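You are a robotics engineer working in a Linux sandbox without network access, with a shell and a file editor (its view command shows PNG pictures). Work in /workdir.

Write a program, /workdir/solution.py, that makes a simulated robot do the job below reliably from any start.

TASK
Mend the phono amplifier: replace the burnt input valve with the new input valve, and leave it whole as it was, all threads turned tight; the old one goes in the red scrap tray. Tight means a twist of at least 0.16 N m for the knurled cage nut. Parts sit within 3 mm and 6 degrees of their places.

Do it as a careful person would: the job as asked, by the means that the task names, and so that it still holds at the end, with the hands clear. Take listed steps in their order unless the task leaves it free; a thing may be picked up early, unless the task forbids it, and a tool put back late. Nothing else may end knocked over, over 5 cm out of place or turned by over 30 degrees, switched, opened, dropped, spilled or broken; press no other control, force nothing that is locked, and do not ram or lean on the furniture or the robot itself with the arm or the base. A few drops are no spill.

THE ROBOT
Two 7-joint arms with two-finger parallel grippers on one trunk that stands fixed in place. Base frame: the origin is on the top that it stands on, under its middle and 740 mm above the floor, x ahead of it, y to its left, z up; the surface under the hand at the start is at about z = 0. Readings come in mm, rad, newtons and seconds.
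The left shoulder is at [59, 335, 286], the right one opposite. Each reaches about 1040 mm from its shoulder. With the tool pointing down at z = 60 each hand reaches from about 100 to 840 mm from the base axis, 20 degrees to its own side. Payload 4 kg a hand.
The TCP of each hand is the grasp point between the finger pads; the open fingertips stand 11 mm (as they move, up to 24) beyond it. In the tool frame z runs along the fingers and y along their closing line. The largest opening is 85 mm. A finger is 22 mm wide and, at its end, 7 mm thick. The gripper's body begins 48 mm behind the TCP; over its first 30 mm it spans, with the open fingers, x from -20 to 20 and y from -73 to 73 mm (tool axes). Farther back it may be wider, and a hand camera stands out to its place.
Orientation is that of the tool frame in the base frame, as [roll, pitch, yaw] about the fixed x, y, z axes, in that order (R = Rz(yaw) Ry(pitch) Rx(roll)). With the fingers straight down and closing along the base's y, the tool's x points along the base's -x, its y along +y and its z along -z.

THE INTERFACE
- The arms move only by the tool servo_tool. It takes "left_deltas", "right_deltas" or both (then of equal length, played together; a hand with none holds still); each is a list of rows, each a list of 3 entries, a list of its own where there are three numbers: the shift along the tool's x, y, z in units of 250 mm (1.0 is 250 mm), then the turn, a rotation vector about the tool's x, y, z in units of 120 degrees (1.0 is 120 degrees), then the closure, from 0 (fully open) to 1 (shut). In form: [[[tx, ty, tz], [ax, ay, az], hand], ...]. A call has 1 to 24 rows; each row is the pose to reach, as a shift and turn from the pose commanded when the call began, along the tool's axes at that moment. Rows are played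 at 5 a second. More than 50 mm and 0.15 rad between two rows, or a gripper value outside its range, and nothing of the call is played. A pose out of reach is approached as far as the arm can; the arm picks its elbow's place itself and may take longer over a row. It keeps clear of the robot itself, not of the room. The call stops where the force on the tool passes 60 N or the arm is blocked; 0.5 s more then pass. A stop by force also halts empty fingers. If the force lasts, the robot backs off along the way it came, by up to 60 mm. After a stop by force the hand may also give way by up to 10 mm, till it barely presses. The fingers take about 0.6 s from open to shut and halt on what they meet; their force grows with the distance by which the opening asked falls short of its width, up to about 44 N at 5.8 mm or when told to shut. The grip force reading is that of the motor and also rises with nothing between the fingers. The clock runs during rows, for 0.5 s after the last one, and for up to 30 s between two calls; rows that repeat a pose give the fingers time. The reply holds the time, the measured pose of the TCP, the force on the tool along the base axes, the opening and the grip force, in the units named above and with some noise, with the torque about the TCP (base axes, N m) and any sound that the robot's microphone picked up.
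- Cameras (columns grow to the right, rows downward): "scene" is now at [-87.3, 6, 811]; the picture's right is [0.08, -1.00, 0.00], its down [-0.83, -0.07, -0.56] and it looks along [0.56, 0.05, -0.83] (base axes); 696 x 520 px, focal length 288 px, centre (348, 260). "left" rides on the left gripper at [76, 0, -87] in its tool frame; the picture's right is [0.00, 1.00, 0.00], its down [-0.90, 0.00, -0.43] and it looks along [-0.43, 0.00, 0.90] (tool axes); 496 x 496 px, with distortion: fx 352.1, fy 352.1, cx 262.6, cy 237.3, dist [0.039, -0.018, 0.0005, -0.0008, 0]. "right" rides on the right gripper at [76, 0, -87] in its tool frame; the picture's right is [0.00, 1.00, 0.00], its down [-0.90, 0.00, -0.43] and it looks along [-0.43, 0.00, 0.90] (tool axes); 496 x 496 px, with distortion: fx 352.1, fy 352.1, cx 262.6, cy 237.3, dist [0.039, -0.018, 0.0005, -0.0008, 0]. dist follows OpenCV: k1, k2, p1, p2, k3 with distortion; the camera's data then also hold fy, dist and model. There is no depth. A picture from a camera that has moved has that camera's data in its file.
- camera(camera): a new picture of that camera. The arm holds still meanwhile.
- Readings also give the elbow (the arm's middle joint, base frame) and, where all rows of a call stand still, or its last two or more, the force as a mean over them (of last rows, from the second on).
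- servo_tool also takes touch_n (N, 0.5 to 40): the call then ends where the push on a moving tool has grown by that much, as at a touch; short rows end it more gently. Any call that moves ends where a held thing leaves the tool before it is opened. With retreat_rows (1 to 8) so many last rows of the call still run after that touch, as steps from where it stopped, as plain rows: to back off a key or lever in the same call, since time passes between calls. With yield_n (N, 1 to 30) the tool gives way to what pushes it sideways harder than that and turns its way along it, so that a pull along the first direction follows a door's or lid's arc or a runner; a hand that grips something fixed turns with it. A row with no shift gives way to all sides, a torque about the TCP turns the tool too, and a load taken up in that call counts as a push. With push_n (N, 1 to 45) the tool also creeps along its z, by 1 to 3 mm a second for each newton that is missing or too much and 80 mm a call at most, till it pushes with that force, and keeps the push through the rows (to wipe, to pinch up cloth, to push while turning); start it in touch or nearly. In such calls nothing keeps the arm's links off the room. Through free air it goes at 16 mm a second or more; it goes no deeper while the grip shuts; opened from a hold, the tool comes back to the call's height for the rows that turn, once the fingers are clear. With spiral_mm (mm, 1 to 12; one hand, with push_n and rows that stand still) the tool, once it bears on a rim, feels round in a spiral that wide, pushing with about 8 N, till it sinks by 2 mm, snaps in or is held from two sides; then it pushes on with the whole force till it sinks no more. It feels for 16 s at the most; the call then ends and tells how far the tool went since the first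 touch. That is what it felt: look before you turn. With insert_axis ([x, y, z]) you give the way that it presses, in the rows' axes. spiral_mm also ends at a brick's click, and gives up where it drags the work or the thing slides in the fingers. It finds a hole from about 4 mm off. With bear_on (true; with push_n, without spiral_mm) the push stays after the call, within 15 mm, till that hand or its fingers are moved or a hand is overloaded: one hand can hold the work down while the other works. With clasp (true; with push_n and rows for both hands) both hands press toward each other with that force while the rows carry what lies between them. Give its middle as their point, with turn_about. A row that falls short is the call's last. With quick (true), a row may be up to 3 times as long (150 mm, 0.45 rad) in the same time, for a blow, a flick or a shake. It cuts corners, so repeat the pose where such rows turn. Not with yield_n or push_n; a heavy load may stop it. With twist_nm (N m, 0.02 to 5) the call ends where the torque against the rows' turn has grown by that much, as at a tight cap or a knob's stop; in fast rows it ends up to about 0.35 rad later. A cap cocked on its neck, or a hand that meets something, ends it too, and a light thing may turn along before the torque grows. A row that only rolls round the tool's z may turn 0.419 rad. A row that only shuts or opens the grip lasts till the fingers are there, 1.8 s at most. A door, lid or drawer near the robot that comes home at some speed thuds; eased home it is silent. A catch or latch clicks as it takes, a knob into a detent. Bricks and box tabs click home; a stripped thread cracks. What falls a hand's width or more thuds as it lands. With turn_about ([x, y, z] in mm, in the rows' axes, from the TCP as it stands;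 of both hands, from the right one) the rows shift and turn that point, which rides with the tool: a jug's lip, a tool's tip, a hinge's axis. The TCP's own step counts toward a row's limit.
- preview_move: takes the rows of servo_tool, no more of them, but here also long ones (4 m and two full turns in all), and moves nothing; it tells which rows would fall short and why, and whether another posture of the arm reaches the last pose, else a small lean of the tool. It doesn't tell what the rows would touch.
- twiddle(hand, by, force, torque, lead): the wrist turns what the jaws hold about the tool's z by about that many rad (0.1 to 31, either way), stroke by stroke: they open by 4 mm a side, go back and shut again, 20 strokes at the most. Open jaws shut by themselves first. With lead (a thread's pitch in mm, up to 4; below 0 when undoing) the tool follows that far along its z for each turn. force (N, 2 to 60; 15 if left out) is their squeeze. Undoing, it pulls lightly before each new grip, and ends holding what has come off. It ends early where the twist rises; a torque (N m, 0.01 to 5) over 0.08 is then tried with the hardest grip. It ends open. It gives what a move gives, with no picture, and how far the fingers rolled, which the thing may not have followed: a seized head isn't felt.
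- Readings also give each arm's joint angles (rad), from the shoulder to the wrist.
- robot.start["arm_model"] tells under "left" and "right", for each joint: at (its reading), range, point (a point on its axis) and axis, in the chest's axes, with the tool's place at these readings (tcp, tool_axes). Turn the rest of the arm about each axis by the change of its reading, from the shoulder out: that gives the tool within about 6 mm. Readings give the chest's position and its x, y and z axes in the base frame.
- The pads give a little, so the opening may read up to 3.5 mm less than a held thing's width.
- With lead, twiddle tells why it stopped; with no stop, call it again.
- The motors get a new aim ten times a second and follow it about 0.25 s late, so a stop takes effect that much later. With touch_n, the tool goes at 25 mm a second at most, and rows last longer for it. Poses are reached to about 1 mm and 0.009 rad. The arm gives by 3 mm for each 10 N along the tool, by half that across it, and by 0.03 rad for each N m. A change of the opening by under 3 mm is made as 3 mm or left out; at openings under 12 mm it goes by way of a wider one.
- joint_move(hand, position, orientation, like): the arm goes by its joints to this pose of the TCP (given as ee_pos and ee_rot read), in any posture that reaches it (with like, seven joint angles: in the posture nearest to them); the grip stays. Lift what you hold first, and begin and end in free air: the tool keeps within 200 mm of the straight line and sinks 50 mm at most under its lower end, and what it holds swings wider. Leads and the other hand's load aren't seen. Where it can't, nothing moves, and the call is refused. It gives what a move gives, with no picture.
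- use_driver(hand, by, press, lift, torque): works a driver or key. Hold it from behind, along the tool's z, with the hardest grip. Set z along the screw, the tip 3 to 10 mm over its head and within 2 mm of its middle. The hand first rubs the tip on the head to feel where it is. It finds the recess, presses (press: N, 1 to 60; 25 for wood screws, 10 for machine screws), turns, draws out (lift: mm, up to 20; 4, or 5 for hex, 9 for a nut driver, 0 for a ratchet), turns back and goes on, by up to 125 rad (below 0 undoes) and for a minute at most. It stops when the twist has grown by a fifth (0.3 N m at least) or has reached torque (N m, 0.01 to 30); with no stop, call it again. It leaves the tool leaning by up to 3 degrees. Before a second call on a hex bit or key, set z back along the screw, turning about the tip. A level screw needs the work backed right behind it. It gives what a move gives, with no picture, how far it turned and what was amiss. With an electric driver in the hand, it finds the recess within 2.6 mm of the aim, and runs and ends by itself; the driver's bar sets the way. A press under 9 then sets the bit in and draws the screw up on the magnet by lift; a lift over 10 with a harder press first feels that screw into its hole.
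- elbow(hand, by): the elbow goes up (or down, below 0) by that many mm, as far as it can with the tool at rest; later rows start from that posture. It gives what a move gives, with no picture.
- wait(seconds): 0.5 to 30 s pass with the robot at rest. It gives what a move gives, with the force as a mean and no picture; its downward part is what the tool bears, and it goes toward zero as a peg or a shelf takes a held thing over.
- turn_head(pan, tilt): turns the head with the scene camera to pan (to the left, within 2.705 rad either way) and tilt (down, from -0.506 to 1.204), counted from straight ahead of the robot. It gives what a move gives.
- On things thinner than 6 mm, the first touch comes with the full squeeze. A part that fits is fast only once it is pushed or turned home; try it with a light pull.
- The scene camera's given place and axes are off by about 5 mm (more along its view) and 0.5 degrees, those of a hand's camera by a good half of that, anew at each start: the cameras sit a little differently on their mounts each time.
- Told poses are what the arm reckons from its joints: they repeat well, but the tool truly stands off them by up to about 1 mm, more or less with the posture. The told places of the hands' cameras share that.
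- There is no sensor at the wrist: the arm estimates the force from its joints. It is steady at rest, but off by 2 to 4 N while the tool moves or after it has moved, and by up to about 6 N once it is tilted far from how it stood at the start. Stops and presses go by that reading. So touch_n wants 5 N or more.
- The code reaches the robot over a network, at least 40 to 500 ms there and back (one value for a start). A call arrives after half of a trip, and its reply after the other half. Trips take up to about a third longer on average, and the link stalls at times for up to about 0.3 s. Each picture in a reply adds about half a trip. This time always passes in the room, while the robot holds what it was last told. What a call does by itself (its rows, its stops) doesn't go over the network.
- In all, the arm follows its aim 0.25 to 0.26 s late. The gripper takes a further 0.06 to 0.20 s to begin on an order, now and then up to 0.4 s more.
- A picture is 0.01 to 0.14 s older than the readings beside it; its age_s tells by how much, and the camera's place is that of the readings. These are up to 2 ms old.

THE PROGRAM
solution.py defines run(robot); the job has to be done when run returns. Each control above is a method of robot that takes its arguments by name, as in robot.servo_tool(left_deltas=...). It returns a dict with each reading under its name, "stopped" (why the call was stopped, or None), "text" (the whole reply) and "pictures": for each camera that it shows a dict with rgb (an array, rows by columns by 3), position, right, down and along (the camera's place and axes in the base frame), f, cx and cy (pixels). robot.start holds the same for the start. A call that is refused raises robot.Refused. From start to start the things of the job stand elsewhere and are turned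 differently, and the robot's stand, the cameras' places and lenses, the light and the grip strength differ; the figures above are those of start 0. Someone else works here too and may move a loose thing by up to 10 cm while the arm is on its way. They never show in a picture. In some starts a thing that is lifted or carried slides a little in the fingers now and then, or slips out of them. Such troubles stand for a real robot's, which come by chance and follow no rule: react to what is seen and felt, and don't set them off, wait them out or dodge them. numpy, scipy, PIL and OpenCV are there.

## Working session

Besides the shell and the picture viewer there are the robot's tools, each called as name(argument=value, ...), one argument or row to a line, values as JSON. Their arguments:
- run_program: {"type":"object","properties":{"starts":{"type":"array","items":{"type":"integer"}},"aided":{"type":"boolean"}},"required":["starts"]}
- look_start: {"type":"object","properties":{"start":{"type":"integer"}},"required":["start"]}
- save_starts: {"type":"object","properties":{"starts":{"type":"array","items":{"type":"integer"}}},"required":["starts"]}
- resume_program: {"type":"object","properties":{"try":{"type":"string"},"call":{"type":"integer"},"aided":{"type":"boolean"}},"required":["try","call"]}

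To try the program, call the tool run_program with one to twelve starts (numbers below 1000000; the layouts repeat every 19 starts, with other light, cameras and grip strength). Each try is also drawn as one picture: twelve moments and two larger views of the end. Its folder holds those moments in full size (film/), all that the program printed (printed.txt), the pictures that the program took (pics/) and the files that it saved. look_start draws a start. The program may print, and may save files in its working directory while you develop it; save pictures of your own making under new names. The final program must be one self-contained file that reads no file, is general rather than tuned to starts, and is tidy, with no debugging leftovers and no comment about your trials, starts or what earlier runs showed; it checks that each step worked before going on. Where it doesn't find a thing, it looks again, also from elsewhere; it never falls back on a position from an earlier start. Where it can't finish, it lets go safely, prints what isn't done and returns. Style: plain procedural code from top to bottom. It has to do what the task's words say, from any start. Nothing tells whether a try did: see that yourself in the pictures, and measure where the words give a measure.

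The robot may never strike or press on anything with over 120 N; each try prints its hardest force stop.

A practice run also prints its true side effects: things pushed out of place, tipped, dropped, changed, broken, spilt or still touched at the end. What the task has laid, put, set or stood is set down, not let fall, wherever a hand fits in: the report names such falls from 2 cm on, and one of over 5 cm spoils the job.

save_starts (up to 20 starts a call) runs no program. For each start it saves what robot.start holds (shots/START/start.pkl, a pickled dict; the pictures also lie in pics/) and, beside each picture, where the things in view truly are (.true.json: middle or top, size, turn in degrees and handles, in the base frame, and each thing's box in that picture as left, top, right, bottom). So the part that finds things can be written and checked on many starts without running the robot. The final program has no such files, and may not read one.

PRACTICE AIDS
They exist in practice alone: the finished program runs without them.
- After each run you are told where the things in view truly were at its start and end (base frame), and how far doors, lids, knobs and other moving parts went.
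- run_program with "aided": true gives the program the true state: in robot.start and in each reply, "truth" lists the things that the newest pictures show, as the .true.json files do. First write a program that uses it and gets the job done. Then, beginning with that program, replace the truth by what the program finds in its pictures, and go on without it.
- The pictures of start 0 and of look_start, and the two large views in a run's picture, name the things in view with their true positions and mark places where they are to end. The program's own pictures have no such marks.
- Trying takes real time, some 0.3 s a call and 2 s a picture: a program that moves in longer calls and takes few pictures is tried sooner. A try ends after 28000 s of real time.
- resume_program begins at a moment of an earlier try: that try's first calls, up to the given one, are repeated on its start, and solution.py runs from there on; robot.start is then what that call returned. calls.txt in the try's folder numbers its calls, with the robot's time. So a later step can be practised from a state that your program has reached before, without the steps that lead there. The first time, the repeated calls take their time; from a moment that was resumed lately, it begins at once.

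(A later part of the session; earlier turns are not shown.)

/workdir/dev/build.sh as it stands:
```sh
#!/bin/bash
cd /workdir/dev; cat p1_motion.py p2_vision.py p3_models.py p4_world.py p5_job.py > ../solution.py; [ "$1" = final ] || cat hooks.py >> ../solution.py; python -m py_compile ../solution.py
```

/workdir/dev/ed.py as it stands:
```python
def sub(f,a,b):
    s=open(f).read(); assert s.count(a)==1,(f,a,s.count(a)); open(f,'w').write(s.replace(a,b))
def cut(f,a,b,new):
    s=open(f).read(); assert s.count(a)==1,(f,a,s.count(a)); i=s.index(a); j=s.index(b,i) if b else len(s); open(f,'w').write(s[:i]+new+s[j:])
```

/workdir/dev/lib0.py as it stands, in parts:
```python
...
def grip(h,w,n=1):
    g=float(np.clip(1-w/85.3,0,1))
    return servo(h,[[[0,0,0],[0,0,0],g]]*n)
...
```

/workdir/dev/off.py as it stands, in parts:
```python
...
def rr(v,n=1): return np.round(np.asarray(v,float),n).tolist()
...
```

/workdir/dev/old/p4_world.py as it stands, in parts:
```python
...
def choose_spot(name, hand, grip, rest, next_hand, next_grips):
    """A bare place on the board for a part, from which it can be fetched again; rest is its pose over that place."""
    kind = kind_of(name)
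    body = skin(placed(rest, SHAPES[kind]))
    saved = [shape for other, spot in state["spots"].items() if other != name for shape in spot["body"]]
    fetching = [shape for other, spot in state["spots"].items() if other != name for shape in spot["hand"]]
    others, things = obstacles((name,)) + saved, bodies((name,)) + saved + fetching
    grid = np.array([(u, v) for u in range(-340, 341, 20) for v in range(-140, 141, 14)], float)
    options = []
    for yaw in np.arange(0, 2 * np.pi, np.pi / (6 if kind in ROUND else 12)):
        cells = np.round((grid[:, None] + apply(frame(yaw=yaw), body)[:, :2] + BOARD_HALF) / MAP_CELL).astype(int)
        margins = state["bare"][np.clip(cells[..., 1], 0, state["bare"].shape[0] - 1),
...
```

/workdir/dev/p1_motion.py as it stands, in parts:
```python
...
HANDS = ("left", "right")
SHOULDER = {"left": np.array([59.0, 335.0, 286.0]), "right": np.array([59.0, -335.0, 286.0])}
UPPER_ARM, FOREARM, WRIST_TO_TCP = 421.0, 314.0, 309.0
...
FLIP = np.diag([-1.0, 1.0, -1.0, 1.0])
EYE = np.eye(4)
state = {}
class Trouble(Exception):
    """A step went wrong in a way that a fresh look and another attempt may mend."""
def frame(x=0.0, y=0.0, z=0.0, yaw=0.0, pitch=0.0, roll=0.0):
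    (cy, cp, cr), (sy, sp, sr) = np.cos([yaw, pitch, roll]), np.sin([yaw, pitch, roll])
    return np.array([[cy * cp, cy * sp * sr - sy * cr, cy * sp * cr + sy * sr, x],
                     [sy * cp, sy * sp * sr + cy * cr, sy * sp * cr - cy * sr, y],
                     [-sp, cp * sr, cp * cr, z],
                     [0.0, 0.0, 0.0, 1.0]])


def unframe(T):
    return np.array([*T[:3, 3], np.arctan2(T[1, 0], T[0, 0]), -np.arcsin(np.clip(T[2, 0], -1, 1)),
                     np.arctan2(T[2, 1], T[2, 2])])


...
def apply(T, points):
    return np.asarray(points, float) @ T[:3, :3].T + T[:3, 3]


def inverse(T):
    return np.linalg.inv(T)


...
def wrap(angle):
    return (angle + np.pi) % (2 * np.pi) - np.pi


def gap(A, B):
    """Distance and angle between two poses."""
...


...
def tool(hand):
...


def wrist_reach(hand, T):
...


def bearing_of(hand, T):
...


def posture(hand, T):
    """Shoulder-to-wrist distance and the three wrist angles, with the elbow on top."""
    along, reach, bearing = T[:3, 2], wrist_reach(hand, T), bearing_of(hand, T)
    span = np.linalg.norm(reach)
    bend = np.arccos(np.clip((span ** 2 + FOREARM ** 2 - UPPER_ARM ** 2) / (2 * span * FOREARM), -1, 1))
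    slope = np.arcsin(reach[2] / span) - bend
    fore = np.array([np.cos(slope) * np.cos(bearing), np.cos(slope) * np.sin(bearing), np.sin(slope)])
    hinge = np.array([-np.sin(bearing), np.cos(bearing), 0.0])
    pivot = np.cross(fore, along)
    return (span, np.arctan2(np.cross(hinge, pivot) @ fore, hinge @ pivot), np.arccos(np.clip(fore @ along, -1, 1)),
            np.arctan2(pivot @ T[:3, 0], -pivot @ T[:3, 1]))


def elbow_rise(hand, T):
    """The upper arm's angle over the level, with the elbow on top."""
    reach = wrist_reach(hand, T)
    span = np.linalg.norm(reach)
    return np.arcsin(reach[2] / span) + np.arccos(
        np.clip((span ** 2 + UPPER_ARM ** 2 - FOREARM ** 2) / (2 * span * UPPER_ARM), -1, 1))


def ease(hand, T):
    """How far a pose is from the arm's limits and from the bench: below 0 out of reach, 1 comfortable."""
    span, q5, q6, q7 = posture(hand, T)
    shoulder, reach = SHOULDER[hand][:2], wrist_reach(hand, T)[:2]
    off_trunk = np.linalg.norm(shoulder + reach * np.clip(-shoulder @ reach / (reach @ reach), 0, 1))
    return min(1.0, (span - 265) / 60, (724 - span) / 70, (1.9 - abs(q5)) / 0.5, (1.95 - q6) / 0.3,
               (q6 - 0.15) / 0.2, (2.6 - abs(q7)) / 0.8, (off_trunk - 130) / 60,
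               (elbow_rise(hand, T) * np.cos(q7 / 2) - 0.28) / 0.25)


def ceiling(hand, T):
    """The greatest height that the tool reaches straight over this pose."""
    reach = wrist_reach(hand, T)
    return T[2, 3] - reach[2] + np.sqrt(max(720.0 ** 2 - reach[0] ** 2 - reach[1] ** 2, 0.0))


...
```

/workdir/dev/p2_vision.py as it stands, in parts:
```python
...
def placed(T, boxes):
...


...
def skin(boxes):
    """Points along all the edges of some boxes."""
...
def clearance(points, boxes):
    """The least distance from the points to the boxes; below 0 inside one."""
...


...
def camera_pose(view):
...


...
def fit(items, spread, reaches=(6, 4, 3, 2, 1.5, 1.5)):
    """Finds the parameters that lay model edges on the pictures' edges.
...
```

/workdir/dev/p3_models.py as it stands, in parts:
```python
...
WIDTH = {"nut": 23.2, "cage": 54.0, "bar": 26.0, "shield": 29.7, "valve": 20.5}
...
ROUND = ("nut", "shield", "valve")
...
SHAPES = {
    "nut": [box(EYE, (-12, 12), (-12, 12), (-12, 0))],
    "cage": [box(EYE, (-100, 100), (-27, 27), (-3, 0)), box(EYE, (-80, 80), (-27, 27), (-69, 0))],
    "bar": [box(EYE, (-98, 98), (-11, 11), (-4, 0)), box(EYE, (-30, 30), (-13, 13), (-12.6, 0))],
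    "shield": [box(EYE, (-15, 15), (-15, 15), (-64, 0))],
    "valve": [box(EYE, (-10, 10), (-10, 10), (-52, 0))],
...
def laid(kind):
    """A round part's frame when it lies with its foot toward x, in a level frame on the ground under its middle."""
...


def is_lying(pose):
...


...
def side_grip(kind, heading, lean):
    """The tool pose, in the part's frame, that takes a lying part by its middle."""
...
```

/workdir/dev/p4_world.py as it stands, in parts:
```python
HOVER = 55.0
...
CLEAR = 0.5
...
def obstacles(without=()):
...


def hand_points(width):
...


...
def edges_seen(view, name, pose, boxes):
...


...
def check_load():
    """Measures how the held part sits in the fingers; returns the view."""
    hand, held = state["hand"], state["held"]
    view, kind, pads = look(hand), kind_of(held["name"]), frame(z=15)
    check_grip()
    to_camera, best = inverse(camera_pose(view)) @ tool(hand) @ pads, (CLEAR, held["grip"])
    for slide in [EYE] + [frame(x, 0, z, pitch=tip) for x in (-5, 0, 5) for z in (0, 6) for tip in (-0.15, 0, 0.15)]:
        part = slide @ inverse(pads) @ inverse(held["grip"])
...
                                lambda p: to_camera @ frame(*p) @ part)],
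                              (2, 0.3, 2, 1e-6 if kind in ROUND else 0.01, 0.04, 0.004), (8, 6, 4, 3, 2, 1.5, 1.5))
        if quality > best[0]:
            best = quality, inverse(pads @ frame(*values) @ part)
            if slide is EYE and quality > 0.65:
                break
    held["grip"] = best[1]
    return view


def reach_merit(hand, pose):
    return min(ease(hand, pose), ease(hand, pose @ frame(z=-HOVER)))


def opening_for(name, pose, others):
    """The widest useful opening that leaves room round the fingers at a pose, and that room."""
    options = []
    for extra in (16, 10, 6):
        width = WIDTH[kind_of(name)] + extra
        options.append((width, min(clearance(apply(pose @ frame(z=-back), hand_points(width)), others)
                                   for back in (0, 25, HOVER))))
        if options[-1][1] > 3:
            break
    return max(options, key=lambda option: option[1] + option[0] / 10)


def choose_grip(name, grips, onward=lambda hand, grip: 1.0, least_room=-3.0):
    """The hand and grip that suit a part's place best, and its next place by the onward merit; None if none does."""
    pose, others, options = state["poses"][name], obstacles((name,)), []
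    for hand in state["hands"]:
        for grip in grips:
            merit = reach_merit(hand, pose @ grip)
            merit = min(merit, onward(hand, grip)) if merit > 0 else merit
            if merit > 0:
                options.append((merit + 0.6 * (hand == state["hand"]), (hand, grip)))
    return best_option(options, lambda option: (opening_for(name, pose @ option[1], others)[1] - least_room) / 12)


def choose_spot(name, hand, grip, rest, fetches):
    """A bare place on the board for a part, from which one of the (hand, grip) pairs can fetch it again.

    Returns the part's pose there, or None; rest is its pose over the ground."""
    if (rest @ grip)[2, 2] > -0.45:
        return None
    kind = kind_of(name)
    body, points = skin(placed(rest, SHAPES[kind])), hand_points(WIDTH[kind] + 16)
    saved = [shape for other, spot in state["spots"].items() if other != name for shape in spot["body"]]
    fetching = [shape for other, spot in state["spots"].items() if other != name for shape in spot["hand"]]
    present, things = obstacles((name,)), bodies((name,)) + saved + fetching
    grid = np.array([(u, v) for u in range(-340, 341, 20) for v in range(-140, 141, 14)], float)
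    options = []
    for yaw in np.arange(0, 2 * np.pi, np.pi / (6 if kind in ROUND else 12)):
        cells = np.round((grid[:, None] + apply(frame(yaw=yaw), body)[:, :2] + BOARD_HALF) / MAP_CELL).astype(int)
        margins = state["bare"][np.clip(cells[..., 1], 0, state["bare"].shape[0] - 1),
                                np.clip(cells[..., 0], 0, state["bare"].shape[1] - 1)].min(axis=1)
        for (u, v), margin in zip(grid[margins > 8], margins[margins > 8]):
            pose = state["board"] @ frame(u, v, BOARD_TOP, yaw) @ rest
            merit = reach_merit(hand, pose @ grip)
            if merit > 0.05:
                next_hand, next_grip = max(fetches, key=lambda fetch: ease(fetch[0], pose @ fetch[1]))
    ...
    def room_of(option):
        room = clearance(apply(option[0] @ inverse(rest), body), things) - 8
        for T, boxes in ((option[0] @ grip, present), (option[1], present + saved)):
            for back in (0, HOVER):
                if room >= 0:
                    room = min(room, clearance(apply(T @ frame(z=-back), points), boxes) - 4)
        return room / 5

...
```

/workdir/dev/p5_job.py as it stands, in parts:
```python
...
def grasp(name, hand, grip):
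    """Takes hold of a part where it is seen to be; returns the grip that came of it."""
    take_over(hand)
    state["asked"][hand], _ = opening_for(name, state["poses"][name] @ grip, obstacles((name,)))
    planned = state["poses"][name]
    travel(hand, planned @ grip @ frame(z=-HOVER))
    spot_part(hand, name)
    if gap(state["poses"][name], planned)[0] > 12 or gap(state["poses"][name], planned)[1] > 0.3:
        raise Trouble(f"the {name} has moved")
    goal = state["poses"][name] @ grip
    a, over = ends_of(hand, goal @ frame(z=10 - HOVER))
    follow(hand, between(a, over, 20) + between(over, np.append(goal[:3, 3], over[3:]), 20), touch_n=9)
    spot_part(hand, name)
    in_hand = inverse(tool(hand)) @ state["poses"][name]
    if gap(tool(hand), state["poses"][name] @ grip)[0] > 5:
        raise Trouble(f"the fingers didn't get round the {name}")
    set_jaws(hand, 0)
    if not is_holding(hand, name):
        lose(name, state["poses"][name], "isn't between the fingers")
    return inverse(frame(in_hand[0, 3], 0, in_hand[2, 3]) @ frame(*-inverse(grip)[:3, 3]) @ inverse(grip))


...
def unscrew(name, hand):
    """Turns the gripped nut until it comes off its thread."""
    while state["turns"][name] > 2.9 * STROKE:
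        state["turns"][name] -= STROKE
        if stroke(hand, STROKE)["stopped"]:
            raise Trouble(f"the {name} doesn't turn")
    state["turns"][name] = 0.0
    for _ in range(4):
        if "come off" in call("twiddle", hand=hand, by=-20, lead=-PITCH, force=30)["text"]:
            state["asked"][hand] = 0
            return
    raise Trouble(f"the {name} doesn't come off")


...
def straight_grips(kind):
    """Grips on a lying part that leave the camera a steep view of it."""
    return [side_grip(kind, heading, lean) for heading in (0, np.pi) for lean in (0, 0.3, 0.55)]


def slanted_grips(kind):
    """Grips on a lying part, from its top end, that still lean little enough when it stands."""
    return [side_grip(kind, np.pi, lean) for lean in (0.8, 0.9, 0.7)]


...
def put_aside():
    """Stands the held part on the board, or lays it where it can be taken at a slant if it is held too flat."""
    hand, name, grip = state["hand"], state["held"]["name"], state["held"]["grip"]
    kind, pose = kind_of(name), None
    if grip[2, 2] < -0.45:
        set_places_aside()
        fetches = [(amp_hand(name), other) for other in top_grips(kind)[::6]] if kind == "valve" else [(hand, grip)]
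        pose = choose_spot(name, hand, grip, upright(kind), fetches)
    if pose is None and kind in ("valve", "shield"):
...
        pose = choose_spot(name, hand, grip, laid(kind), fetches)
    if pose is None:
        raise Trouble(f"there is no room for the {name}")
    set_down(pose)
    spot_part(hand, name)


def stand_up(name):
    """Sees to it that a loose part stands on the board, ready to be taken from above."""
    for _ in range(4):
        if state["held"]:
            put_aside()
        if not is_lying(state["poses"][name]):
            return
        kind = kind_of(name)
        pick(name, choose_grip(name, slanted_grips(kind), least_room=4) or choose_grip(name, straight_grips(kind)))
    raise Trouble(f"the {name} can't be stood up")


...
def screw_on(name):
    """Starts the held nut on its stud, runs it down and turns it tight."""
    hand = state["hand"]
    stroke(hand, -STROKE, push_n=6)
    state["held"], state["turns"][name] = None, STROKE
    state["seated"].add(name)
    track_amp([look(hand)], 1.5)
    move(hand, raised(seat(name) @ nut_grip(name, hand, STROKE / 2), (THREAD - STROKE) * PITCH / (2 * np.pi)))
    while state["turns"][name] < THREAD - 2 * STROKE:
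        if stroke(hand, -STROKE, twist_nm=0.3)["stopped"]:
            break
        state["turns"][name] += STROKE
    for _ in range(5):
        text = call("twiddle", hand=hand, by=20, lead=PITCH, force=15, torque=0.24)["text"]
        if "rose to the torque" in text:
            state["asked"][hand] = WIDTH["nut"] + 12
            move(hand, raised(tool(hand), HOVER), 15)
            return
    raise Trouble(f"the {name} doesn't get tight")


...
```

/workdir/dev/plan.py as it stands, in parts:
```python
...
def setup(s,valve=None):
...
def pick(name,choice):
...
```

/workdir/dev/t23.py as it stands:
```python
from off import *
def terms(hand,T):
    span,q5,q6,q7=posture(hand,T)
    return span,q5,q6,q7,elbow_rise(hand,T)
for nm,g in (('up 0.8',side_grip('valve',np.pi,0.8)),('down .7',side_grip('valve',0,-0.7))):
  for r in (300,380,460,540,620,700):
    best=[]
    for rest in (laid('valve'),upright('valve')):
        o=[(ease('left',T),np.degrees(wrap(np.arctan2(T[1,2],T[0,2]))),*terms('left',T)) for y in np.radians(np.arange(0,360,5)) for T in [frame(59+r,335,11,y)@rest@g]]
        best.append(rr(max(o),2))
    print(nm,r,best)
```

```bash
cd /workdir/dev; cat > /tmp/e.py <<'E'
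import sys; sys.path.insert(0,'/workdir/dev')
from ed import *
cut('p1_motion.py','def posture(','def elbow_rise','''def posture(hand, T):
    """With the elbow on top: the shoulder-to-wrist distance, the wrist's bend down and aside, and the tool's roll."""
    along, reach, bearing = T[:3, 2], wrist_reach(hand, T), bearing_of(hand, T)
    span = np.linalg.norm(reach)
    bend = np.arccos(np.clip((span ** 2 + FOREARM ** 2 - UPPER_ARM ** 2) / (2 * span * FOREARM), -1, 1))
    slope = np.arcsin(reach[2] / span) - bend
    fore = np.array([np.cos(slope) * np.cos(bearing), np.cos(slope) * np.sin(bearing), np.sin(slope)])
    hinge = np.array([-np.sin(bearing), np.cos(bearing), 0.0])
    pivot = np.cross(fore, along)
    swing = np.arctan2(np.cross(hinge, pivot) @ fore, hinge @ pivot)
    down, aside = np.arccos(np.clip(fore @ along, -1, 1)) * np.array([np.cos(swing), np.sin(swing)])
    roll = np.arctan2(pivot @ T[:3, 0], -pivot @ T[:3, 1]) - swing + np.arctan2(aside, max(down, 0.25))
    return span, down, aside, wrap(roll)


''')
cut('p1_motion.py','    span, q5, q6, q7 = posture','def ceiling','''    span, down, aside, roll = posture(hand, T)
    shoulder, reach = SHOULDER[hand][:2], wrist_reach(hand, T)[:2]
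    off_trunk = np.linalg.norm(shoulder + reach * np.clip(-shoulder @ reach / (reach @ reach), 0, 1))
    return min(1.0, (span - 265) / 60, (724 - span) / 70, (1.95 - np.hypot(down, aside)) / 0.3, (down + 0.9) / 0.3,
               (0.4 + max(down, 0) - abs(aside)) / 0.3, (2.6 - abs(roll)) / 0.8, (off_trunk - 130) / 60,
               (elbow_rise(hand, T) * np.cos(roll / 2) - 0.28) / 0.25)


''')
E
python /tmp/e.py; python t23.py; (python plan.py 0 1 2 3 4 5 6 7 8 9 > /tmp/a.txt 2>&1 & python plan.py 10 11 12 13 14 15 16 17 18 > /tmp/b.txt 2>&1; wait); cat /tmp/a.txt /tmp/b.txt
```

```text
up 0.8 300 [[-0.78, 110.0, 439.19, 0.93, 0.57, 2.89, 0.67], [1.0, 175.0, 531.52, 1.4, 0.05, -0.03, 0.6]]
up 0.8 380 [[-0.62, 95.0, 463.65, 0.81, 0.72, 2.76, 0.65], [1.0, 135.0, 568.27, 1.36, 0.48, -0.32, 0.55]]
up 0.8 460 [[-0.33, 15.0, 245.18, -0.94, 0.42, 1.6, 0.7], [1.0, 100.0, 550.1, 1.0, 0.76, -0.57, 0.57]]
up 0.8 540 [[0.46, -10.0, 315.33, -0.76, -0.24, -1.07, 0.73], [0.96, 80.0, 549.65, 0.72, 0.83, -0.74, 0.57]]
up 0.8 620 [[1.0, 0.0, 388.86, -0.58, -0.0, -0.0, 0.71], [0.61, -75.0, 603.33, 0.73, -0.86, 0.94, 0.49]]
up 0.8 700 [[1.0, 5.0, 469.94, -0.36, 0.1, 0.47, 0.64], [0.42, 60.0, 617.86, 0.54, 0.8, -1.14, 0.46]]
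down .7 300 [[1.0, 175.0, 508.49, 1.28, 0.04, -0.03, 0.64], [-0.8, 110.0, 456.08, 1.02, 0.61, 2.89, 0.64]]
down .7 380 [[1.0, 160.0, 580.75, 1.44, 0.21, -0.16, 0.53], [-0.66, 95.0, 476.61, 0.88, 0.77, 2.77, 0.62]]
down .7 460 [[1.0, 110.0, 566.61, 1.09, 0.65, -0.56, 0.56], [-0.53, 85.0, 507.16, 0.76, 0.88, 2.63, 0.59]]
down .7 540 [[1.0, 80.0, 544.21, 0.7, 0.76, -0.79, 0.59], [-0.03, 15.0, 304.86, -0.83, 0.41, 1.52, 0.71]]
down .7 620 [[0.75, -70.0, 582.72, 0.63, -0.76, 0.99, 0.53], [0.61, -5.0, 370.16, -0.72, -0.12, -0.59, 0.7]]
down .7 700 [[0.49, -50.0, 588.05, 0.39, -0.65, 1.23, 0.52], [1.0, 0.0, 448.15, -0.51, -0.0, -0.0, 0.65]]
0 2 new:L1.0/1~0>0.7L new:R0.9/11~40>0.4 fir:R0.9/4>1.0 sec:R0.8/4>1.0 cag:R1.0/21>1.0 bar:R1.0/10>1.0 shi:R1.0/10>1.0 bur:R1.0/11>1.0 new:R1.0/24=1.0 shi:R1.0/21=1.0 bar:R1.0/12=1.0 cag:R1.0/24=1.0 sec:R1.0/12=0.8 fir:R1.0/9=0.9 10s
1 2 new:L1.0/-1~17>1.0L new:L1.0/11~40>0.3 fir:L0.8/4>1.0 sec:L0.9/4>1.0 cag:L1.0/21>1.0 bar:L1.0/10>1.0 shi:L1.0/12>1.0 bur:L1.0/18>1.0 new:L0.2/12=1.0 shi:L1.0/21=1.0 bar:L1.0/12=1.0 cag:L1.0/68=1.0 sec:L1.0/12=0.9 fir:L0.8/12=0.8 12s
2 2 new:L1.0/11~0>1.0L new:L1.0/11~40>1.0 fir:L0.4/4>1.0 sec:L0.7/4>1.0 cag:L1.0/21>1.0 bar:L1.0/10>1.0 shi:L0.8/12>0.7 bur:L0.8/18>1.0 new:L1.0/13=0.8 shi:L0.7/36=0.8 bar:L1.0/12=1.0 cag:L1.0/24=1.0 sec:L1.0/12=0.7 fir:L1.0/12=0.4 13s
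3 2 new:L1.0/5~0>0.3L new:L0.8/10~40>0.8 fir:L0.5/4>0.8 sec:L0.9/4>1.0 cag:L1.0/21>1.0 bar:L1.0/10>1.0 shi:L1.0/12>0.8 bur:L1.0/18>1.0 new:L1.0/27=1.0 shi:L0.8/28=1.0 bar:L1.0/12=1.0 cag:L1.0/13=1.0 sec:L1.0/12=0.9 fir:L0.8/12=0.5 10s
4 2 new:R0.7/11~0>0.6L new:L0.6/11~40>0.9 fir:R0.9/4>1.0 sec:R0.9/4>1.0 cag:R1.0/21>1.0 bar:R1.0/10>1.0 shi:R1.0/12>1.0 bur:R1.0/18>1.0 new:R1.0/14=1.0 shi:R1.0/22=1.0 bar:R1.0/12=1.0 cag:R1.0/35=1.0 sec:R1.0/12=0.9 fir:R1.0/9=0.9 11s
5 2 new:L1.0/11~0>0.9L new:R1.0/11~40>1.0 fir:R0.3/4>1.0 sec:R0.9/4>1.0 cag:R1.0/21>1.0 bar:R1.0/10>1.0 shi:R0.4/10>0.9 bur:R0.4/11>1.0 new:R0.7/14=0.4 shi:L0.7/26=0.8 bar:L1.0/12=1.0 cag:L1.0/18=1.0 sec:L1.0/12=0.8 fir:L1.0/12=0.5 12s
6 2 new:L1.0/5~0>0.8L new:R0.9/10~40>0.9 fir:R0.9/4>1.0 sec:R0.8/4>1.0 cag:R1.0/21>1.0 bar:R1.0/10>0.9 shi:R1.0/10>1.0 bur:R1.0/11>1.0 new:R0.9/24=1.0 shi:R1.0/13=1.0 bar:R0.9/12=1.0 cag:R1.0/28=1.0 sec:R1.0/12=0.8 fir:R1.0/12=0.9 10s
7 2 new:L1.0/11~0>0.9L new:R1.0/11~40>0.3 fir:R0.9/4>1.0 sec:R0.9/4>1.0 cag:R1.0/21>1.0 bar:R1.0/10>0.6 shi:R1.0/10>1.0 bur:R1.0/11>1.0 new:R1.0/21=1.0 shi:R1.0/25=1.0 bar:R0.6/12=1.0 cag:R1.0/24=1.0 sec:R1.0/11=0.9 fir:R1.0/12=0.9 10s
8 2 new:L0.7/0~0>0.9L new:R0.9/11~40>0.7 fir:R0.7/4>1.0 sec:R0.9/4>1.0 cag:R1.0/21>1.0 bar:R1.0/10>1.0 shi:R0.8/10>1.0 bur:R0.7/11>1.0 new:R1.0/14=0.7 shi:R1.0/24=0.8 bar:R1.0/12=1.0 cag:R1.0/13=1.0 sec:R1.0/12=0.9 fir:R1.0/12=0.7 13s
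9 2 new:L1.0/2~32 !!!!! there is no room for the new valve 1s
10 2 new:R1.0/5~32 !!!!! there is no room for the new valve 1s
11 2 new:L1.0/11~0>0.2L new:R0.2/11~46>1.0 fir:R0.9/4>0.9 sec:R0.5/4>0.9 cag:R1.0/21>1.0 bar:R1.0/10>0.7 shi:R1.0/10>1.0 bur:R1.0/11>1.0 new:R1.0/17=1.0 shi:R1.0/14=1.0 bar:R0.7/12=1.0 cag:R1.0/40=1.0 sec:R0.9/12=0.5 fir:R0.9/12=0.9 10s
12 2 new:R1.0/11~0>0.7L new:L0.9/11~40>1.0 fir:L0.5/4>1.0 sec:L0.9/4>0.7 cag:L1.0/21>1.0 bar:L1.0/10>1.0 shi:L1.0/12>0.8 bur:L1.0/18>1.0 new:L0.7/15=1.0 shi:L0.8/18=1.0 bar:L1.0/12=1.0 cag:L1.0/25=1.0 sec:L0.7/12=0.9 fir:L0.5/12=0.5 11s
13 2 new:R1.0/11~17>0.9L new:L1.0/11~40>0.3 fir:L0.6/4>0.8 sec:L0.9/4>1.0 cag:L1.0/21>1.0 bar:L1.0/10>1.0 shi:L1.0/12>0.9 bur:L1.0/18>1.0 new:L1.0/23=1.0 shi:L0.9/25=1.0 bar:L1.0/12=1.0 cag:L1.0/29=1.0 sec:L1.0/10=0.9 fir:L0.8/12=0.6 10s
14 2 new:R1.0/0~0>0.6L new:L0.9/11~40>1.0 fir:L0.9/4>0.6 sec:L0.7/4>1.0 cag:L1.0/21>1.0 bar:L1.0/10>1.0 shi:L1.0/10>1.0 bur:L1.0/11>1.0 new:L1.0/9=1.0 shi:L1.0/9=0.9 bar:L1.0/12=1.0 cag:L1.0/27=1.0 sec:L1.0/12=0.7 fir:L0.6/12=0.9 11s
15 2 new:R0.9/4~17 !!!!! there is no room for the new valve 1s
16 2 new:L0.1/11~40>0.8 fir:L0.6/4>1.0 sec:L0.6/4>1.0 cag:L1.0/21>1.0 bar:L1.0/10>0.9 shi:L1.0/10>0.8 bur:L1.0/11>1.0 new:L0.9/40=0.9 shi:L0.8/33=0.9 bar:L0.9/12=1.0 cag:L1.0/30=1.0 sec:L1.0/12=0.6 fir:L1.0/12=0.6 10s
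17 2 new:L1.0/2~0>0.9L new:R1.0/10~40>1.0 fir:R0.9/4>0.7 sec:R0.8/4>1.0 cag:R1.0/21>1.0 bar:R1.0/10>1.0 shi:R1.0/10>1.0 bur:R1.0/11>1.0 new:L0.9/26=1.0 shi:L1.0/35=1.0 bar:L0.9/12=1.0 cag:L1.0/25=1.0 sec:L1.0/12=0.7 fir:L1.0/12=0.6 11s
18 2 new:L1.0/11~0>1.0L new:L1.0/10~40>1.0 fir:L0.8/4>1.0 sec:L0.9/4>1.0 cag:L1.0/21>0.8 bar:L1.0/10>1.0 shi:L1.0/12>0.6 bur:L1.0/18>0.9 new:L1.0/25=1.0 shi:L0.6/29=1.0 bar:L1.0/12=1.0 cag:L0.8/50=1.0 sec:L1.0/12=0.9 fir:L1.0/12=0.8 12s
```

```bash
cd /workdir/dev; cat > /tmp/e.py <<'E'
import sys; sys.path.insert(0,'/workdir/dev')
from ed import *
sub('p5_job.py','for lean in (0.8, 0.9, 0.7)]','for lean in (0.8, 0.9)]')
sub('p5_job.py','''    if pose is None and kind in ("valve", "shield"):
        fetches = [(other, slanted) for other in state["hands"] for slanted in slanted_grips(kind)[:1]]
        pose = choose_spot(name, hand, grip, laid(kind), fetches)
''','''    for next_grips in (slanted_grips(kind)[:1], straight_grips(kind)[::3]):
        if pose is None and kind in ("valve", "shield"):
            fetches = [(other, next_grip) for other in state["hands"] for next_grip in next_grips]
            pose = choose_spot(name, hand, grip, laid(kind), fetches)
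''')
sub('p5_job.py','''        pick(name, choose_grip(name, slanted_grips(kind), least_room=4) or choose_grip(name, straight_grips(kind)))
''','''        pick(name, choose_grip(name, slanted_grips(kind), least_room=4)
             or choose_grip(name, straight_grips(kind), lambda hand, grip: 1 - 1.7 * abs(grip[2, 2])))
''')
sub('p5_job.py','    for _ in range(4):\n        if state["held"]:','    for _ in range(5):\n        if state["held"]:')
sub('p4_world.py','np.pi / (6 if kind in ROUND else 12))','np.pi / (8 if kind in ROUND else 12))')
cut('p4_world.py','    to_camera, best = inverse','def reach_merit','''    to_camera, fits = inverse(camera_pose(view)) @ tool(hand) @ pads, [(CLEAR, held["grip"])]
    for slide in [EYE] + [frame(x, 0, z, pitch=tip) for x in (-5, 0, 5) for z in (0, 6) for tip in (-0.15, 0, 0.15)]:
        part = slide @ inverse(pads) @ inverse(held["grip"])
        values, quality = fit([(view, edges_seen({**view, "load": []}, held["name"], tool(hand) @ pads @ part, []),
                                lambda p: to_camera @ frame(*p) @ part)],
                              (2, 0.3, 2, 1e-6 if kind in ROUND else 0.01, 0.04, 0.004), (8, 6, 4, 3, 2, 1.5, 1.5))
        fits.append((quality - 0.1 * (slide is not EYE), inverse(pads @ frame(*values) @ part)))
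        if slide is EYE and quality > 0.65:
            break
    held["grip"] = max(fits, key=lambda match: match[0])[1]
    return view


''')
sub('p5_job.py','''    in_hand = inverse(tool(hand)) @ state["poses"][name]
    if gap(tool(hand), state["poses"][name] @ grip)[0] > 5:
''','''    in_hand = inverse(tool(hand)) @ (pose if is_lying(pose) else state["poses"][name])
    if gap(tool(hand), goal)[0] > 4 or gap(state["poses"][name], pose)[0] > (12 if is_lying(pose) else 5):
''')
sub('p5_job.py','''    if gap(state["poses"][name], planned)[0] > 12 or gap(state["poses"][name], planned)[1] > 0.3:
        raise Trouble(f"the {name} has moved")
    goal = state["poses"][name] @ grip
''','''    pose = state["poses"][name]
    if gap(pose, planned)[0] > 12 or gap(pose, planned)[1] > 0.3:
        raise Trouble(f"the {name} has moved")
    goal = pose @ grip
''')
E
python /tmp/e.py; (python plan.py 0 1 2 3 4 5 6 7 8 9 > /tmp/a.txt 2>&1 & python plan.py 10 11 12 13 14 15 16 17 18 > /tmp/b.txt 2>&1; wait); cat /tmp/a.txt /tmp/b.txt | sed 's/fir:.*new:/... /; s/ shi.*//'
```

```text
0 2 new:L1.0/1~0>0.7L new:R0.8/9~46>0.5 ... R1.0/12=1.0
1 2 new:L1.0/-1~17>1.0L new:L1.0/11~46>0.5 ... L0.6/40=1.0
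2 2 new:L1.0/11~0>1.0L new:L1.0/11~0>1.0L new:L1.0/11~0>1.0L new:L1.0/11~0>1.0L new:L1.0/11~0 !!!!! the new valve can't be stood up 7s
3 2 new:L1.0/5~0>1.0L new:L0.7/8~46>0.9 ... L1.0/23=1.0
4 2 new:R0.7/11~0>0.6L new:L0.4/11~46>1.0 ... R1.0/9=1.0
5 2 new:L1.0/11~0>0.9L new:R0.8/11~46>1.0 ... R0.7/14=0.4
6 2 new:L1.0/5~0>0.8L new:R0.8/10~46>1.0 ... R0.9/24=1.0
7 2 new:L1.0/11~0>0.9L new:R0.8/11~46>1.0 ... R1.0/16=1.0
8 2 new:L0.7/0~0>0.9L new:R0.8/8~46>1.0 ... R1.0/12=0.7
9 2 new:L1.0/-1~0>1.0L new:R0.1/10~46>1.0 ... L0.8/34=0.8
10 2 new:R1.0/3~0>0.6L new:L0.6/8~46>1.0 ... L1.0/12=1.0
11 2 new:L1.0/11~0>0.4L new:R0.1/7~46>1.0 ... R1.0/33=1.0
12 2 new:R1.0/11~0>0.7L new:L0.8/6~46>1.0 ... L0.7/15=1.0
13 2 new:R0.8/10~0>1.0L new:R1.0/11~0>1.0L new:R1.0/11~0>1.0L new:R1.0/11~0>1.0L new:R1.0/11~0 !!!!! the new valve can't be stood up 7s
14 2 new:R1.0/0~0>0.6L new:L0.8/6~46>1.0 ... L1.0/9=1.0
15 2 new:R0.9/4~17>1.0L new:R1.0/11~0>0.3L new:L0.5/5~46>0.9 ... L1.0/24=1.0
16 2 new:L0.9/11~17>0.8L new:R1.0/11~46>1.0 ... R0.7/13=1.0
17 2 new:L1.0/2~0>0.9L new:R1.0/5~46>1.0 ... R0.8/18=1.0
18 2 new:L1.0/11~0>1.0L new:L1.0/11~0>1.0L new:L1.0/11~0>1.0L new:L1.0/11~0>1.0L new:L1.0/11~0 !!!!! the new valve can't be stood up 8s
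```

```bash
cd /workdir/dev; cat > t24.py <<'E'
from plan import *
for s in (2,13,18,9,11):
    setup(s); name='new valve'; state['poses'].pop(name)
    g=side_grip('valve',np.pi,0.8); pts=hand_points(36.5); obs=obstacles()
    print('layout',s,'amp',rr(unframe(inverse(state['board'])@state['poses']['amp'])[[0,1,3]]),'tray',rr(unframe(inverse(state['board'])@state['poses']['tray'])[[0,1]]))
    for v in range(130,-140,-37):
        row=''
        for u in range(-330,331,30):
            P=state['board']@frame(u,v,11); best=(-9,None)
            for h in HANDS:
                b=bearing_of(h,P@FLIP)
                for dy in (-.2,-.1,0,.1,.2):
                    T=frame(*P[:3,3],b+dy)@laid('valve')@g; m=reach_merit(h,T)
                    if m>0:
                        c=min(clearance(apply(T@frame(z=-k),pts),obs) for k in (0,55))
                        best=max(best,(m if c>4 else -1,h))
            cell=state['bare'][int((v+160)/2),int((u+360)/2)]
            row+=' # ' if cell<20 else ' . ' if best[0]==-9 else ' x ' if best[0]<0 else '%s%d '%(best[1][0],min(9,best[0]*10))
        print(row)
E
python t24.py
```

```text
layout 2 amp [-189.5, 5.8, -0.7] tray [259.8, 13.1]
 .  .  .  #  #  #  #  .  .  .  .  .  . r3 r7 r8 r9 r9 r9 r9 r9 r9 r7 
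 x  .  #  #  #  #  #  #  .  .  .  .  . r3 r7 r9 r9 r9 r9  x  x  x  x 
 x  #  #  #  #  #  #  #  #  #  .  .  . r3 r7 r9 r9  #  #  #  #  #  # 
 x  #  #  #  #  #  #  #  #  #  #  .  . r3 r7 r9 r9  #  #  #  #  #  # 
 x  x  #  #  #  #  #  #  #  #  x  x  x r3 r7 r9 r9  #  #  #  #  #  # 
 x  x  x  x  #  #  #  #  #  x  x  x  x r4 r8 r9 r9  x  x  x  x  x  x 
 x  x  x  #  #  #  #  #  x  x  x l9 l9 l9 l9 r9  #  #  #  # r9 l9 l9 
 x  x  x  #  #  x  x  x  x  x l9 l9 l9 l9 l9 r9  #  #  #  # r9 l9 l9 
layout 13 amp [-74.6, 16.8, -0.4] tray [260.2, 15.6]
l9  x  x  x  x  x  #  #  #  #  #  .  .  .  .  .  .  .  .  .  .  .  . 
l9  x  x  x  x  #  #  #  #  #  #  #  #  #  .  .  .  .  .  .  .  .  . 
l9  x  x  x  x  #  #  #  #  #  #  #  #  #  .  .  .  #  #  #  #  #  # 
l6  x  x  x  #  #  #  #  #  #  #  #  #  #  .  .  .  #  #  #  #  #  # 
l9  x  x  x  x  x  #  #  #  #  #  #  #  .  .  .  .  #  #  #  #  #  # 
l9 l9 l5 l5  x  x  x  x  x  #  #  #  #  .  .  x  x  x  x  x  x  x  x 
r9 l9 l9  #  #  #  #  x  x  x  #  x  x  x  x r5  #  #  #  #  x  x  x 
r9 r9 r9  #  #  #  # l6 l3  x  x  x  x  x  x r8  #  #  #  # r7 r5  x 
layout 18 amp [-163.7, 12.8, 0.4] tray [260.0, 15.9]
 .  .  .  .  #  #  #  #  #  .  .  .  x  x r4 r8 r9 r9 r9 r9 r9 r9 r7 
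 .  #  #  #  #  #  #  #  #  #  .  .  .  x r7 r9 r9 r9 r9  x  x  x  x 
 x  #  #  #  #  #  #  #  #  #  .  .  .  x r6 r9 r9  #  #  #  #  #  # 
 x  #  #  #  #  #  #  #  #  #  #  .  .  x  x r9 r9  #  #  #  #  #  # 
 x  x  #  #  #  #  #  #  #  #  x  x  x  x r4 r8 r9  #  #  #  #  #  # 
 x  x  #  #  #  #  #  x  x  x  x  x  x r3 r7 r9 r9  x  x  x  x  x  x 
 x  x  x  #  #  #  #  x  x  x  x l4 l9 l9 l9 r9  #  #  #  # r9 l9 l9 
 x  x  x  #  #  #  #  x  x  x l9 l9 l9 l9 l9 r9  #  #  #  # r9 l9 l9 
layout 9 amp [-68.8, -63.2, -0.3] tray [259.6, 12.9]
 x  x  x  x  x  x  x  .  .  .  .  .  x  x  x  x  x  x  x  x  x  x  x 
 x  x  x  x  x  x  x  x  .  .  .  x  x  x  x  x  x  x  x  x  x  x  x 
l5 l5 l5 l5  x  x  #  #  #  #  #  x  x  x  x  x  x  #  #  #  #  #  # 
l9 l9 l9  x  x  x  #  #  #  #  #  #  #  #  x  x  x  #  #  #  #  #  # 
l9 l9  x  x  x  #  #  #  #  #  #  #  #  #  x  x  x  #  #  #  #  #  # 
l9 l9  x  x  x  #  #  #  #  #  #  #  #  #  x  x r5  x  x  x  x  x  x 
l7 r6  x  #  #  #  #  #  #  #  #  #  #  x l7 l5  #  #  #  #  x l2 l3 
r9 r9  x  #  #  #  #  x  #  #  #  #  #  x l9 l9  #  #  #  # l3 l7 l7 
layout 11 amp [-16.9, -16.9, 0.2] tray [261.0, 13.0]
 x  x  x  x  x  x  x  x  .  .  .  .  .  x  x  x  x  x  x  x  x  x  x 
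 x  x  x  x  x  x  x  x  #  #  #  #  #  #  x  x  x  x  x  x  x  x  x 
l5 l5 l5  x  x  x  #  #  #  #  #  #  #  #  #  x  x  #  #  #  #  #  # 
l9 l9 l9  x  x  x  #  #  #  #  #  #  #  #  #  x  x  #  #  #  #  #  # 
l9 l9 l9 l9  x  x  x  #  #  #  #  #  #  #  #  x  x  #  #  #  #  #  # 
l8 l9 l9  x  x  x  x  #  #  #  #  #  #  #  #  x  x  x  x  x  x  x  x 
l7 l8  x  #  #  #  #  #  #  #  x  x  x  x  x  x  #  #  #  #  x l3 l3 
r7 r8 l7  #  #  #  #  x  x  x  x  x  x  x  x l8  #  #  #  # r4 l7 l7 
```

```bash
cd /workdir/dev; cat > /tmp/e.py <<'E'
import sys; sys.path.insert(0,'/workdir/dev')
from ed import *
sub('p5_job.py','for heading in (0, np.pi) for lean in (0, 0.3, 0.55)]','for heading in (np.pi, 0) for lean in (0, 0.3, 0.55)]')
sub('p5_job.py','''    for next_grips in (slanted_grips(kind)[:1], straight_grips(kind)[::3]):
        if pose is None and kind in ("valve", "shield"):
            fetches = [(other, next_grip) for other in state["hands"] for next_grip in next_grips]
            pose = choose_spot(name, hand, grip, laid(kind), fetches)
''','''    for next_grip in (slanted_grips(kind)[0], straight_grips(kind)[0]):
        if pose is None and kind in ("valve", "shield"):
            pose = choose_spot(name, hand, grip, laid(kind), [(other, next_grip) for other in state["hands"]])
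''')
sub('p5_job.py','''             or choose_grip(name, straight_grips(kind), lambda hand, grip: 1 - 1.7 * abs(grip[2, 2])))
''','''             or choose_grip(name, straight_grips(kind), lambda hand, grip: max(-grip[2, 0] - abs(grip[2, 2]), 0.01)))
''')
sub('p4_world.py','merit + 0.6 * (hand == state["hand"])','merit + 0.4 * (hand == state["hand"])')
E
python /tmp/e.py; (python plan.py 0 1 2 3 4 5 6 7 8 9 > /tmp/a.txt 2>&1 & python plan.py 10 11 12 13 14 15 16 17 18 > /tmp/b.txt 2>&1; wait); cat /tmp/a.txt /tmp/b.txt | sed 's/fir:.*new:/... /; s/ shi.*//'
```

```text
0 2 new:L1.0/1~0>0.7L new:R0.8/9~46>0.5 ... R1.0/12=1.0
1 2 new:L1.0/-1~17>1.0L new:L1.0/11~46>0.5 ... L0.6/40=1.0
2 2 new:L1.0/11~0>1.0L new:L1.0/11~0>1.0L new:L1.0/11~0>1.0L new:L1.0/11~0>1.0L new:L1.0/11~0 !!!!! the new valve can't be stood up 8s
3 2 new:L1.0/5~0>1.0L new:L0.7/8~46>0.9 ... L1.0/23=1.0
4 2 new:R0.5/11~0>0.9L new:R0.8/6~46>0.7 ... R1.0/20=1.0
5 2 new:L0.8/11~0>1.0L new:L1.0/7~0>1.0L new:L1.0/7~0>1.0L new:L1.0/7~0>1.0L new:L1.0/7~0 !!!!! the new valve can't be stood up 8s
6 2 new:L1.0/5~0>0.8L new:R0.8/10~46>1.0 ... R0.9/24=1.0
7 2 new:L0.6/11~0>1.0L new:R0.8/11~46>1.0 ... R1.0/16=1.0
8 2 new:L0.1/0~0>1.0L new:L1.0/11~0>1.0L new:L1.0/11~0>1.0L new:L1.0/11~0>1.0L new:L1.0/11~0 !!!!! the new valve can't be stood up 8s
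9 2 new:L1.0/2~32>1.0L new:R1.0/11~0>1.0L new:L1.0/11~46>0.8 ... L1.0/19=0.8
10 2 new:L1.0/3~0>1.0L new:L0.4/8~46>1.0 ... L1.0/12=1.0
11 2 new:L1.0/11~0>0.4L new:R0.1/7~46>1.0 ... R1.0/33=1.0
12 2 new:L1.0/11~0>0.3L new:L0.8/6~46>1.0 ... L0.7/15=1.0
13 2 new:R0.8/10~0>1.0L new:R1.0/11~0>1.0L new:R1.0/11~0>1.0L new:R1.0/11~0>1.0L new:R1.0/11~0 !!!!! the new valve can't be stood up 10s
14 2 new:R1.0/0~0>0.6L new:L0.8/6~46>1.0 ... L1.0/9=1.0
15 2 new:R0.5/4~32>1.0L new:L1.0/11~0>1.0L new:R0.9/6~46>1.0 ... R1.0/24=1.0
16 2 new:L0.9/11~17>0.8L new:R1.0/11~46>1.0 ... R0.7/13=1.0
17 2 new:L1.0/2~0>0.9L new:R1.0/5~46>1.0 ... R0.8/18=1.0
18 2 new:L1.0/11~0>1.0L new:L1.0/11~0>1.0L new:L1.0/11~0>1.0L new:L1.0/11~0>1.0L new:L1.0/11~0 !!!!! the new valve can't be stood up 8s
```

```bash
cd /workdir/dev; cat > t25.py <<'E'
from plan import *
setup(2); name='new valve'; kind='valve'
pick(name,choose_grip(name, straight_grips(kind), lambda hand, grip: max(-grip[2, 0] - abs(grip[2, 2]), 0.01)))
h,g=state['hand'],state['held']['grip']; print(h,rr(g,2))
sg=slanted_grips(kind)[0]
print(choose_spot(name,h,g,laid(kind),[(o,sg) for o in HANDS]))
pts=hand_points(36.5)
for yaw in np.arange(0,6.28,np.pi/8):
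    P=state['board']@frame(120,56,11,yaw)@laid(kind)
    print(rr(np.degrees(yaw)),rr([reach_merit(h,P@g)]+[reach_merit(o,P@sg) for o in HANDS],2),rr(posture('right',P@sg),2),rr([clearance(apply(P@x,pts),obstacles()) for x in (g,sg)]))
E
python t25.py
```

```text
left [[0.0, -0.0, -1.0, 15.92], [-0.0, -1.0, 0.0, 0.0], [-1.0, 0.0, -0.0, -26.0], [0.0, 0.0, 0.0, 1.0]]
[[ 4.40468592e-17  6.94658370e-01 -7.19339800e-01  4.81721708e+02]
 [-4.25355575e-17  7.19339800e-01  6.94658370e-01 -6.32901855e+01]
 [ 1.00000000e+00  0.00000000e+00  6.12323400e-17  2.12500000e+01]
 [ 0.00000000e+00  0.00000000e+00  0.00000000e+00  1.00000000e+00]]
0.0 [1.0, -0.44, 0.94] [378.0, -0.61, 0.0, 0.01] [11.3, 10.9]
22.5 [1.0, -0.5, -0.26] [405.82, -0.41, 0.44, 1.61] [11.3, 10.9]
45.0 [0.52, -0.69, -0.92] [475.71, 0.04, 0.71, 2.21] [11.3, 10.9]
67.5 [-0.07, -0.94, -0.26] [564.21, 0.52, 0.85, 2.29] [11.3, 10.9]
90.0 [-0.69, -1.38, -0.51] [653.29, 1.01, 0.94, 2.25] [11.3, 10.9]
112.5 [-0.91, -1.41, -1.11] [731.54, 1.55, 1.13, 2.2] [11.3, 10.9]
135.0 [-0.28, -1.05, -1.44] [791.78, 1.92, 1.04, 2.42] [11.3, 10.9]
157.5 [0.32, -0.77, -2.04] [829.53, 2.21, 0.61, 2.76] [11.3, 10.9]
180.0 [0.86, -0.56, -2.24] [842.29, 2.33, -0.0, -3.14] [11.3, 10.9]
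202.5 [1.0, -0.44, -2.04] [829.25, 2.21, -0.62, -2.76] [11.3, 10.9]
225.0 [1.0, -0.62, -1.43] [791.23, 1.91, -1.04, -2.41] [11.3, -45.6]
247.5 [1.0, -1.14, -1.11] [730.75, 1.55, -1.12, -2.2] [11.3, -57.7]
270.0 [1.0, -0.54, -0.5] [652.34, 1.01, -0.94, -2.25] [11.3, -57.7]
292.5 [1.0, -0.8, -0.26] [563.19, 0.52, -0.85, -2.29] [11.3, -57.7]
315.0 [1.0, -0.93, -0.93] [474.78, 0.03, -0.71, -2.2] [11.3, -45.6]
337.5 [1.0, -1.16, -0.25] [405.23, -0.41, -0.44, -1.6] [11.3, 10.9]
```

```bash
cd /workdir/dev; cat > /tmp/e.py <<'E'
import sys; sys.path.insert(0,'/workdir/dev')
from ed import *
sub('p4_world.py','np.pi / (8 if kind in ROUND else 12))','np.pi / (6 if kind in ROUND and not is_lying(rest) else 12))')
sub('p4_world.py','''def opening_for(name, pose, others):
''','''def room_at(pose, width, boxes):
    """The least room round the hand on the last stretch to a pose."""
    return min(clearance(apply(pose @ frame(z=-back), hand_points(width)), boxes) for back in (0, 25, HOVER))


def opening_for(name, pose, others):
''')
sub('p4_world.py','''        options.append((width, min(clearance(apply(pose @ frame(z=-back), hand_points(width)), others)
                                   for back in (0, 25, HOVER))))
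''','''        options.append((width, room_at(pose, width, others)))
''')
sub('p4_world.py','''            for back in (0, HOVER):
                if room >= 0:
                    room = min(room, clearance(apply(T @ frame(z=-back), points), boxes) - 4)
''','''            if room >= 0:
                room = min(room, room_at(T, WIDTH[kind] + 16, boxes) - 6)
''')
sub('p4_world.py','body, points = skin(placed(rest, SHAPES[kind])), hand_points(WIDTH[kind] + 16)','body = skin(placed(rest, SHAPES[kind]))')
sub('p5_job.py','slanted_grips(kind), least_room=4)','slanted_grips(kind), least_room=3)')
E
python /tmp/e.py; (python plan.py 0 1 2 3 4 5 6 7 8 9 > /tmp/a.txt 2>&1 & python plan.py 10 11 12 13 14 15 16 17 18 > /tmp/b.txt 2>&1; wait); cat /tmp/a.txt /tmp/b.txt | sed 's/fir:.*new:/... /; s/ shi.* / /'
```

```text
0 2 new:L1.0/1~0>1.0L new:R0.7/11~46>0.7 ... R1.0/24=1.0 12s
1 2 new:L1.0/-1~17>0.6L new:L0.8/11~46>0.4 ... L0.5/30=1.0 16s
2 2 new:L1.0/11~0>1.0L new:L1.0/11~46>1.0 ... L1.0/14=0.8 16s
3 2 new:L1.0/5~0>1.0L new:L0.7/11~46>0.7 ... L1.0/12=1.0 14s
4 2 new:R0.5/11~0>1.0L new:L0.8/11~46>0.7 ... R1.0/9=1.0 13s
5 2 new:L0.8/11~0>1.0L new:L0.9/11~46>1.0 ... L1.0/30=0.8 13s
6 2 new:L1.0/5~0>0.7L new:R0.8/11~46>1.0 ... R0.9/24=1.0 12s
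7 2 new:L0.6/11~0>1.0L new:R0.8/11~46>0.8 ... R1.0/23=1.0 12s
8 2 new:L0.1/0~0>1.0L new:L1.0/11~46>1.0 ... L1.0/13=1.0 15s
9 2 new:L1.0/2~32>1.0L new:R1.0/11~0>1.0L new:L1.0/11~46>0.7 ... L1.0/20=0.8 16s
10 2 new:L1.0/3~0>1.0L new:L0.4/8~46>1.0 ... L1.0/12=1.0 12s
11 2 new:L1.0/11~0>0.2L new:R0.2/11~46>1.0 ... R1.0/21=1.0 14s
12 2 new:L1.0/11~0>0.3L new:L0.7/8~46>1.0 ... L0.7/15=1.0 15s
13 2 new:R0.8/10~0>1.0L new:L1.0/11~46>0.6 ... L1.0/23=1.0 14s
14 2 new:R1.0/0~0>0.5L new:L0.7/11~46>1.0 ... L1.0/9=1.0 13s
15 2 new:R0.5/4~32>1.0L new:L1.0/11~0>1.0L new:R0.8/11~46>1.0 ... R1.0/24=1.0 15s
16 2 new:L0.9/11~17>0.8L new:L0.9/11~46>1.0 ... L0.9/30=0.9 13s
17 2 new:L1.0/2~0>0.8L new:R1.0/11~46>1.0 ... L1.0/13=1.0 13s
18 2 new:L1.0/11~0>1.0L new:L1.0/11~46>1.0 ... L1.0/24=1.0 14s
```

```bash
cd /workdir/dev; cat > /tmp/e.py <<'E'
import sys; sys.path.insert(0,'/workdir/dev')
from ed import *
sub('p5_job.py','''             or choose_grip(name, straight_grips(kind), lambda hand, grip: max(-grip[2, 0] - abs(grip[2, 2]), 0.01)))
''','''             or choose_grip(name, straight_grips(kind), lambda _, grip: max(-grip[2, 0], 0.3) - abs(grip[2, 2]) / 2))
''')
E
python /tmp/e.py; (python plan.py 1 8 9 > /tmp/a.txt 2>&1 & python plan.py 15 10 4 > /tmp/b.txt 2>&1; wait); cat /tmp/a.txt /tmp/b.txt | sed 's/fir:.*new:/... /; s/ shi.* / /'; ./build.sh
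```

```text
1 2 new:L1.0/-1~17>0.6L new:L0.8/11~46>0.4 ... L0.5/30=1.0 14s
8 2 new:L0.7/0~0>0.9L new:R0.8/11~46>0.8 ... R1.0/12=0.7 16s
9 2 new:L1.0/-1~0>0.3L new:R0.1/7~46>0.9 ... L0.9/21=0.8 14s
15 2 new:R0.9/4~17>1.0L new:L1.0/11~0>1.0L new:R0.8/11~46>1.0 ... R1.0/24=1.0 15s
10 2 new:L1.0/3~0>1.0L new:L0.4/8~46>1.0 ... L1.0/12=1.0 11s
4 2 new:R0.5/11~0>1.0L new:L0.8/11~46>0.7 ... R1.0/9=1.0 12s
```

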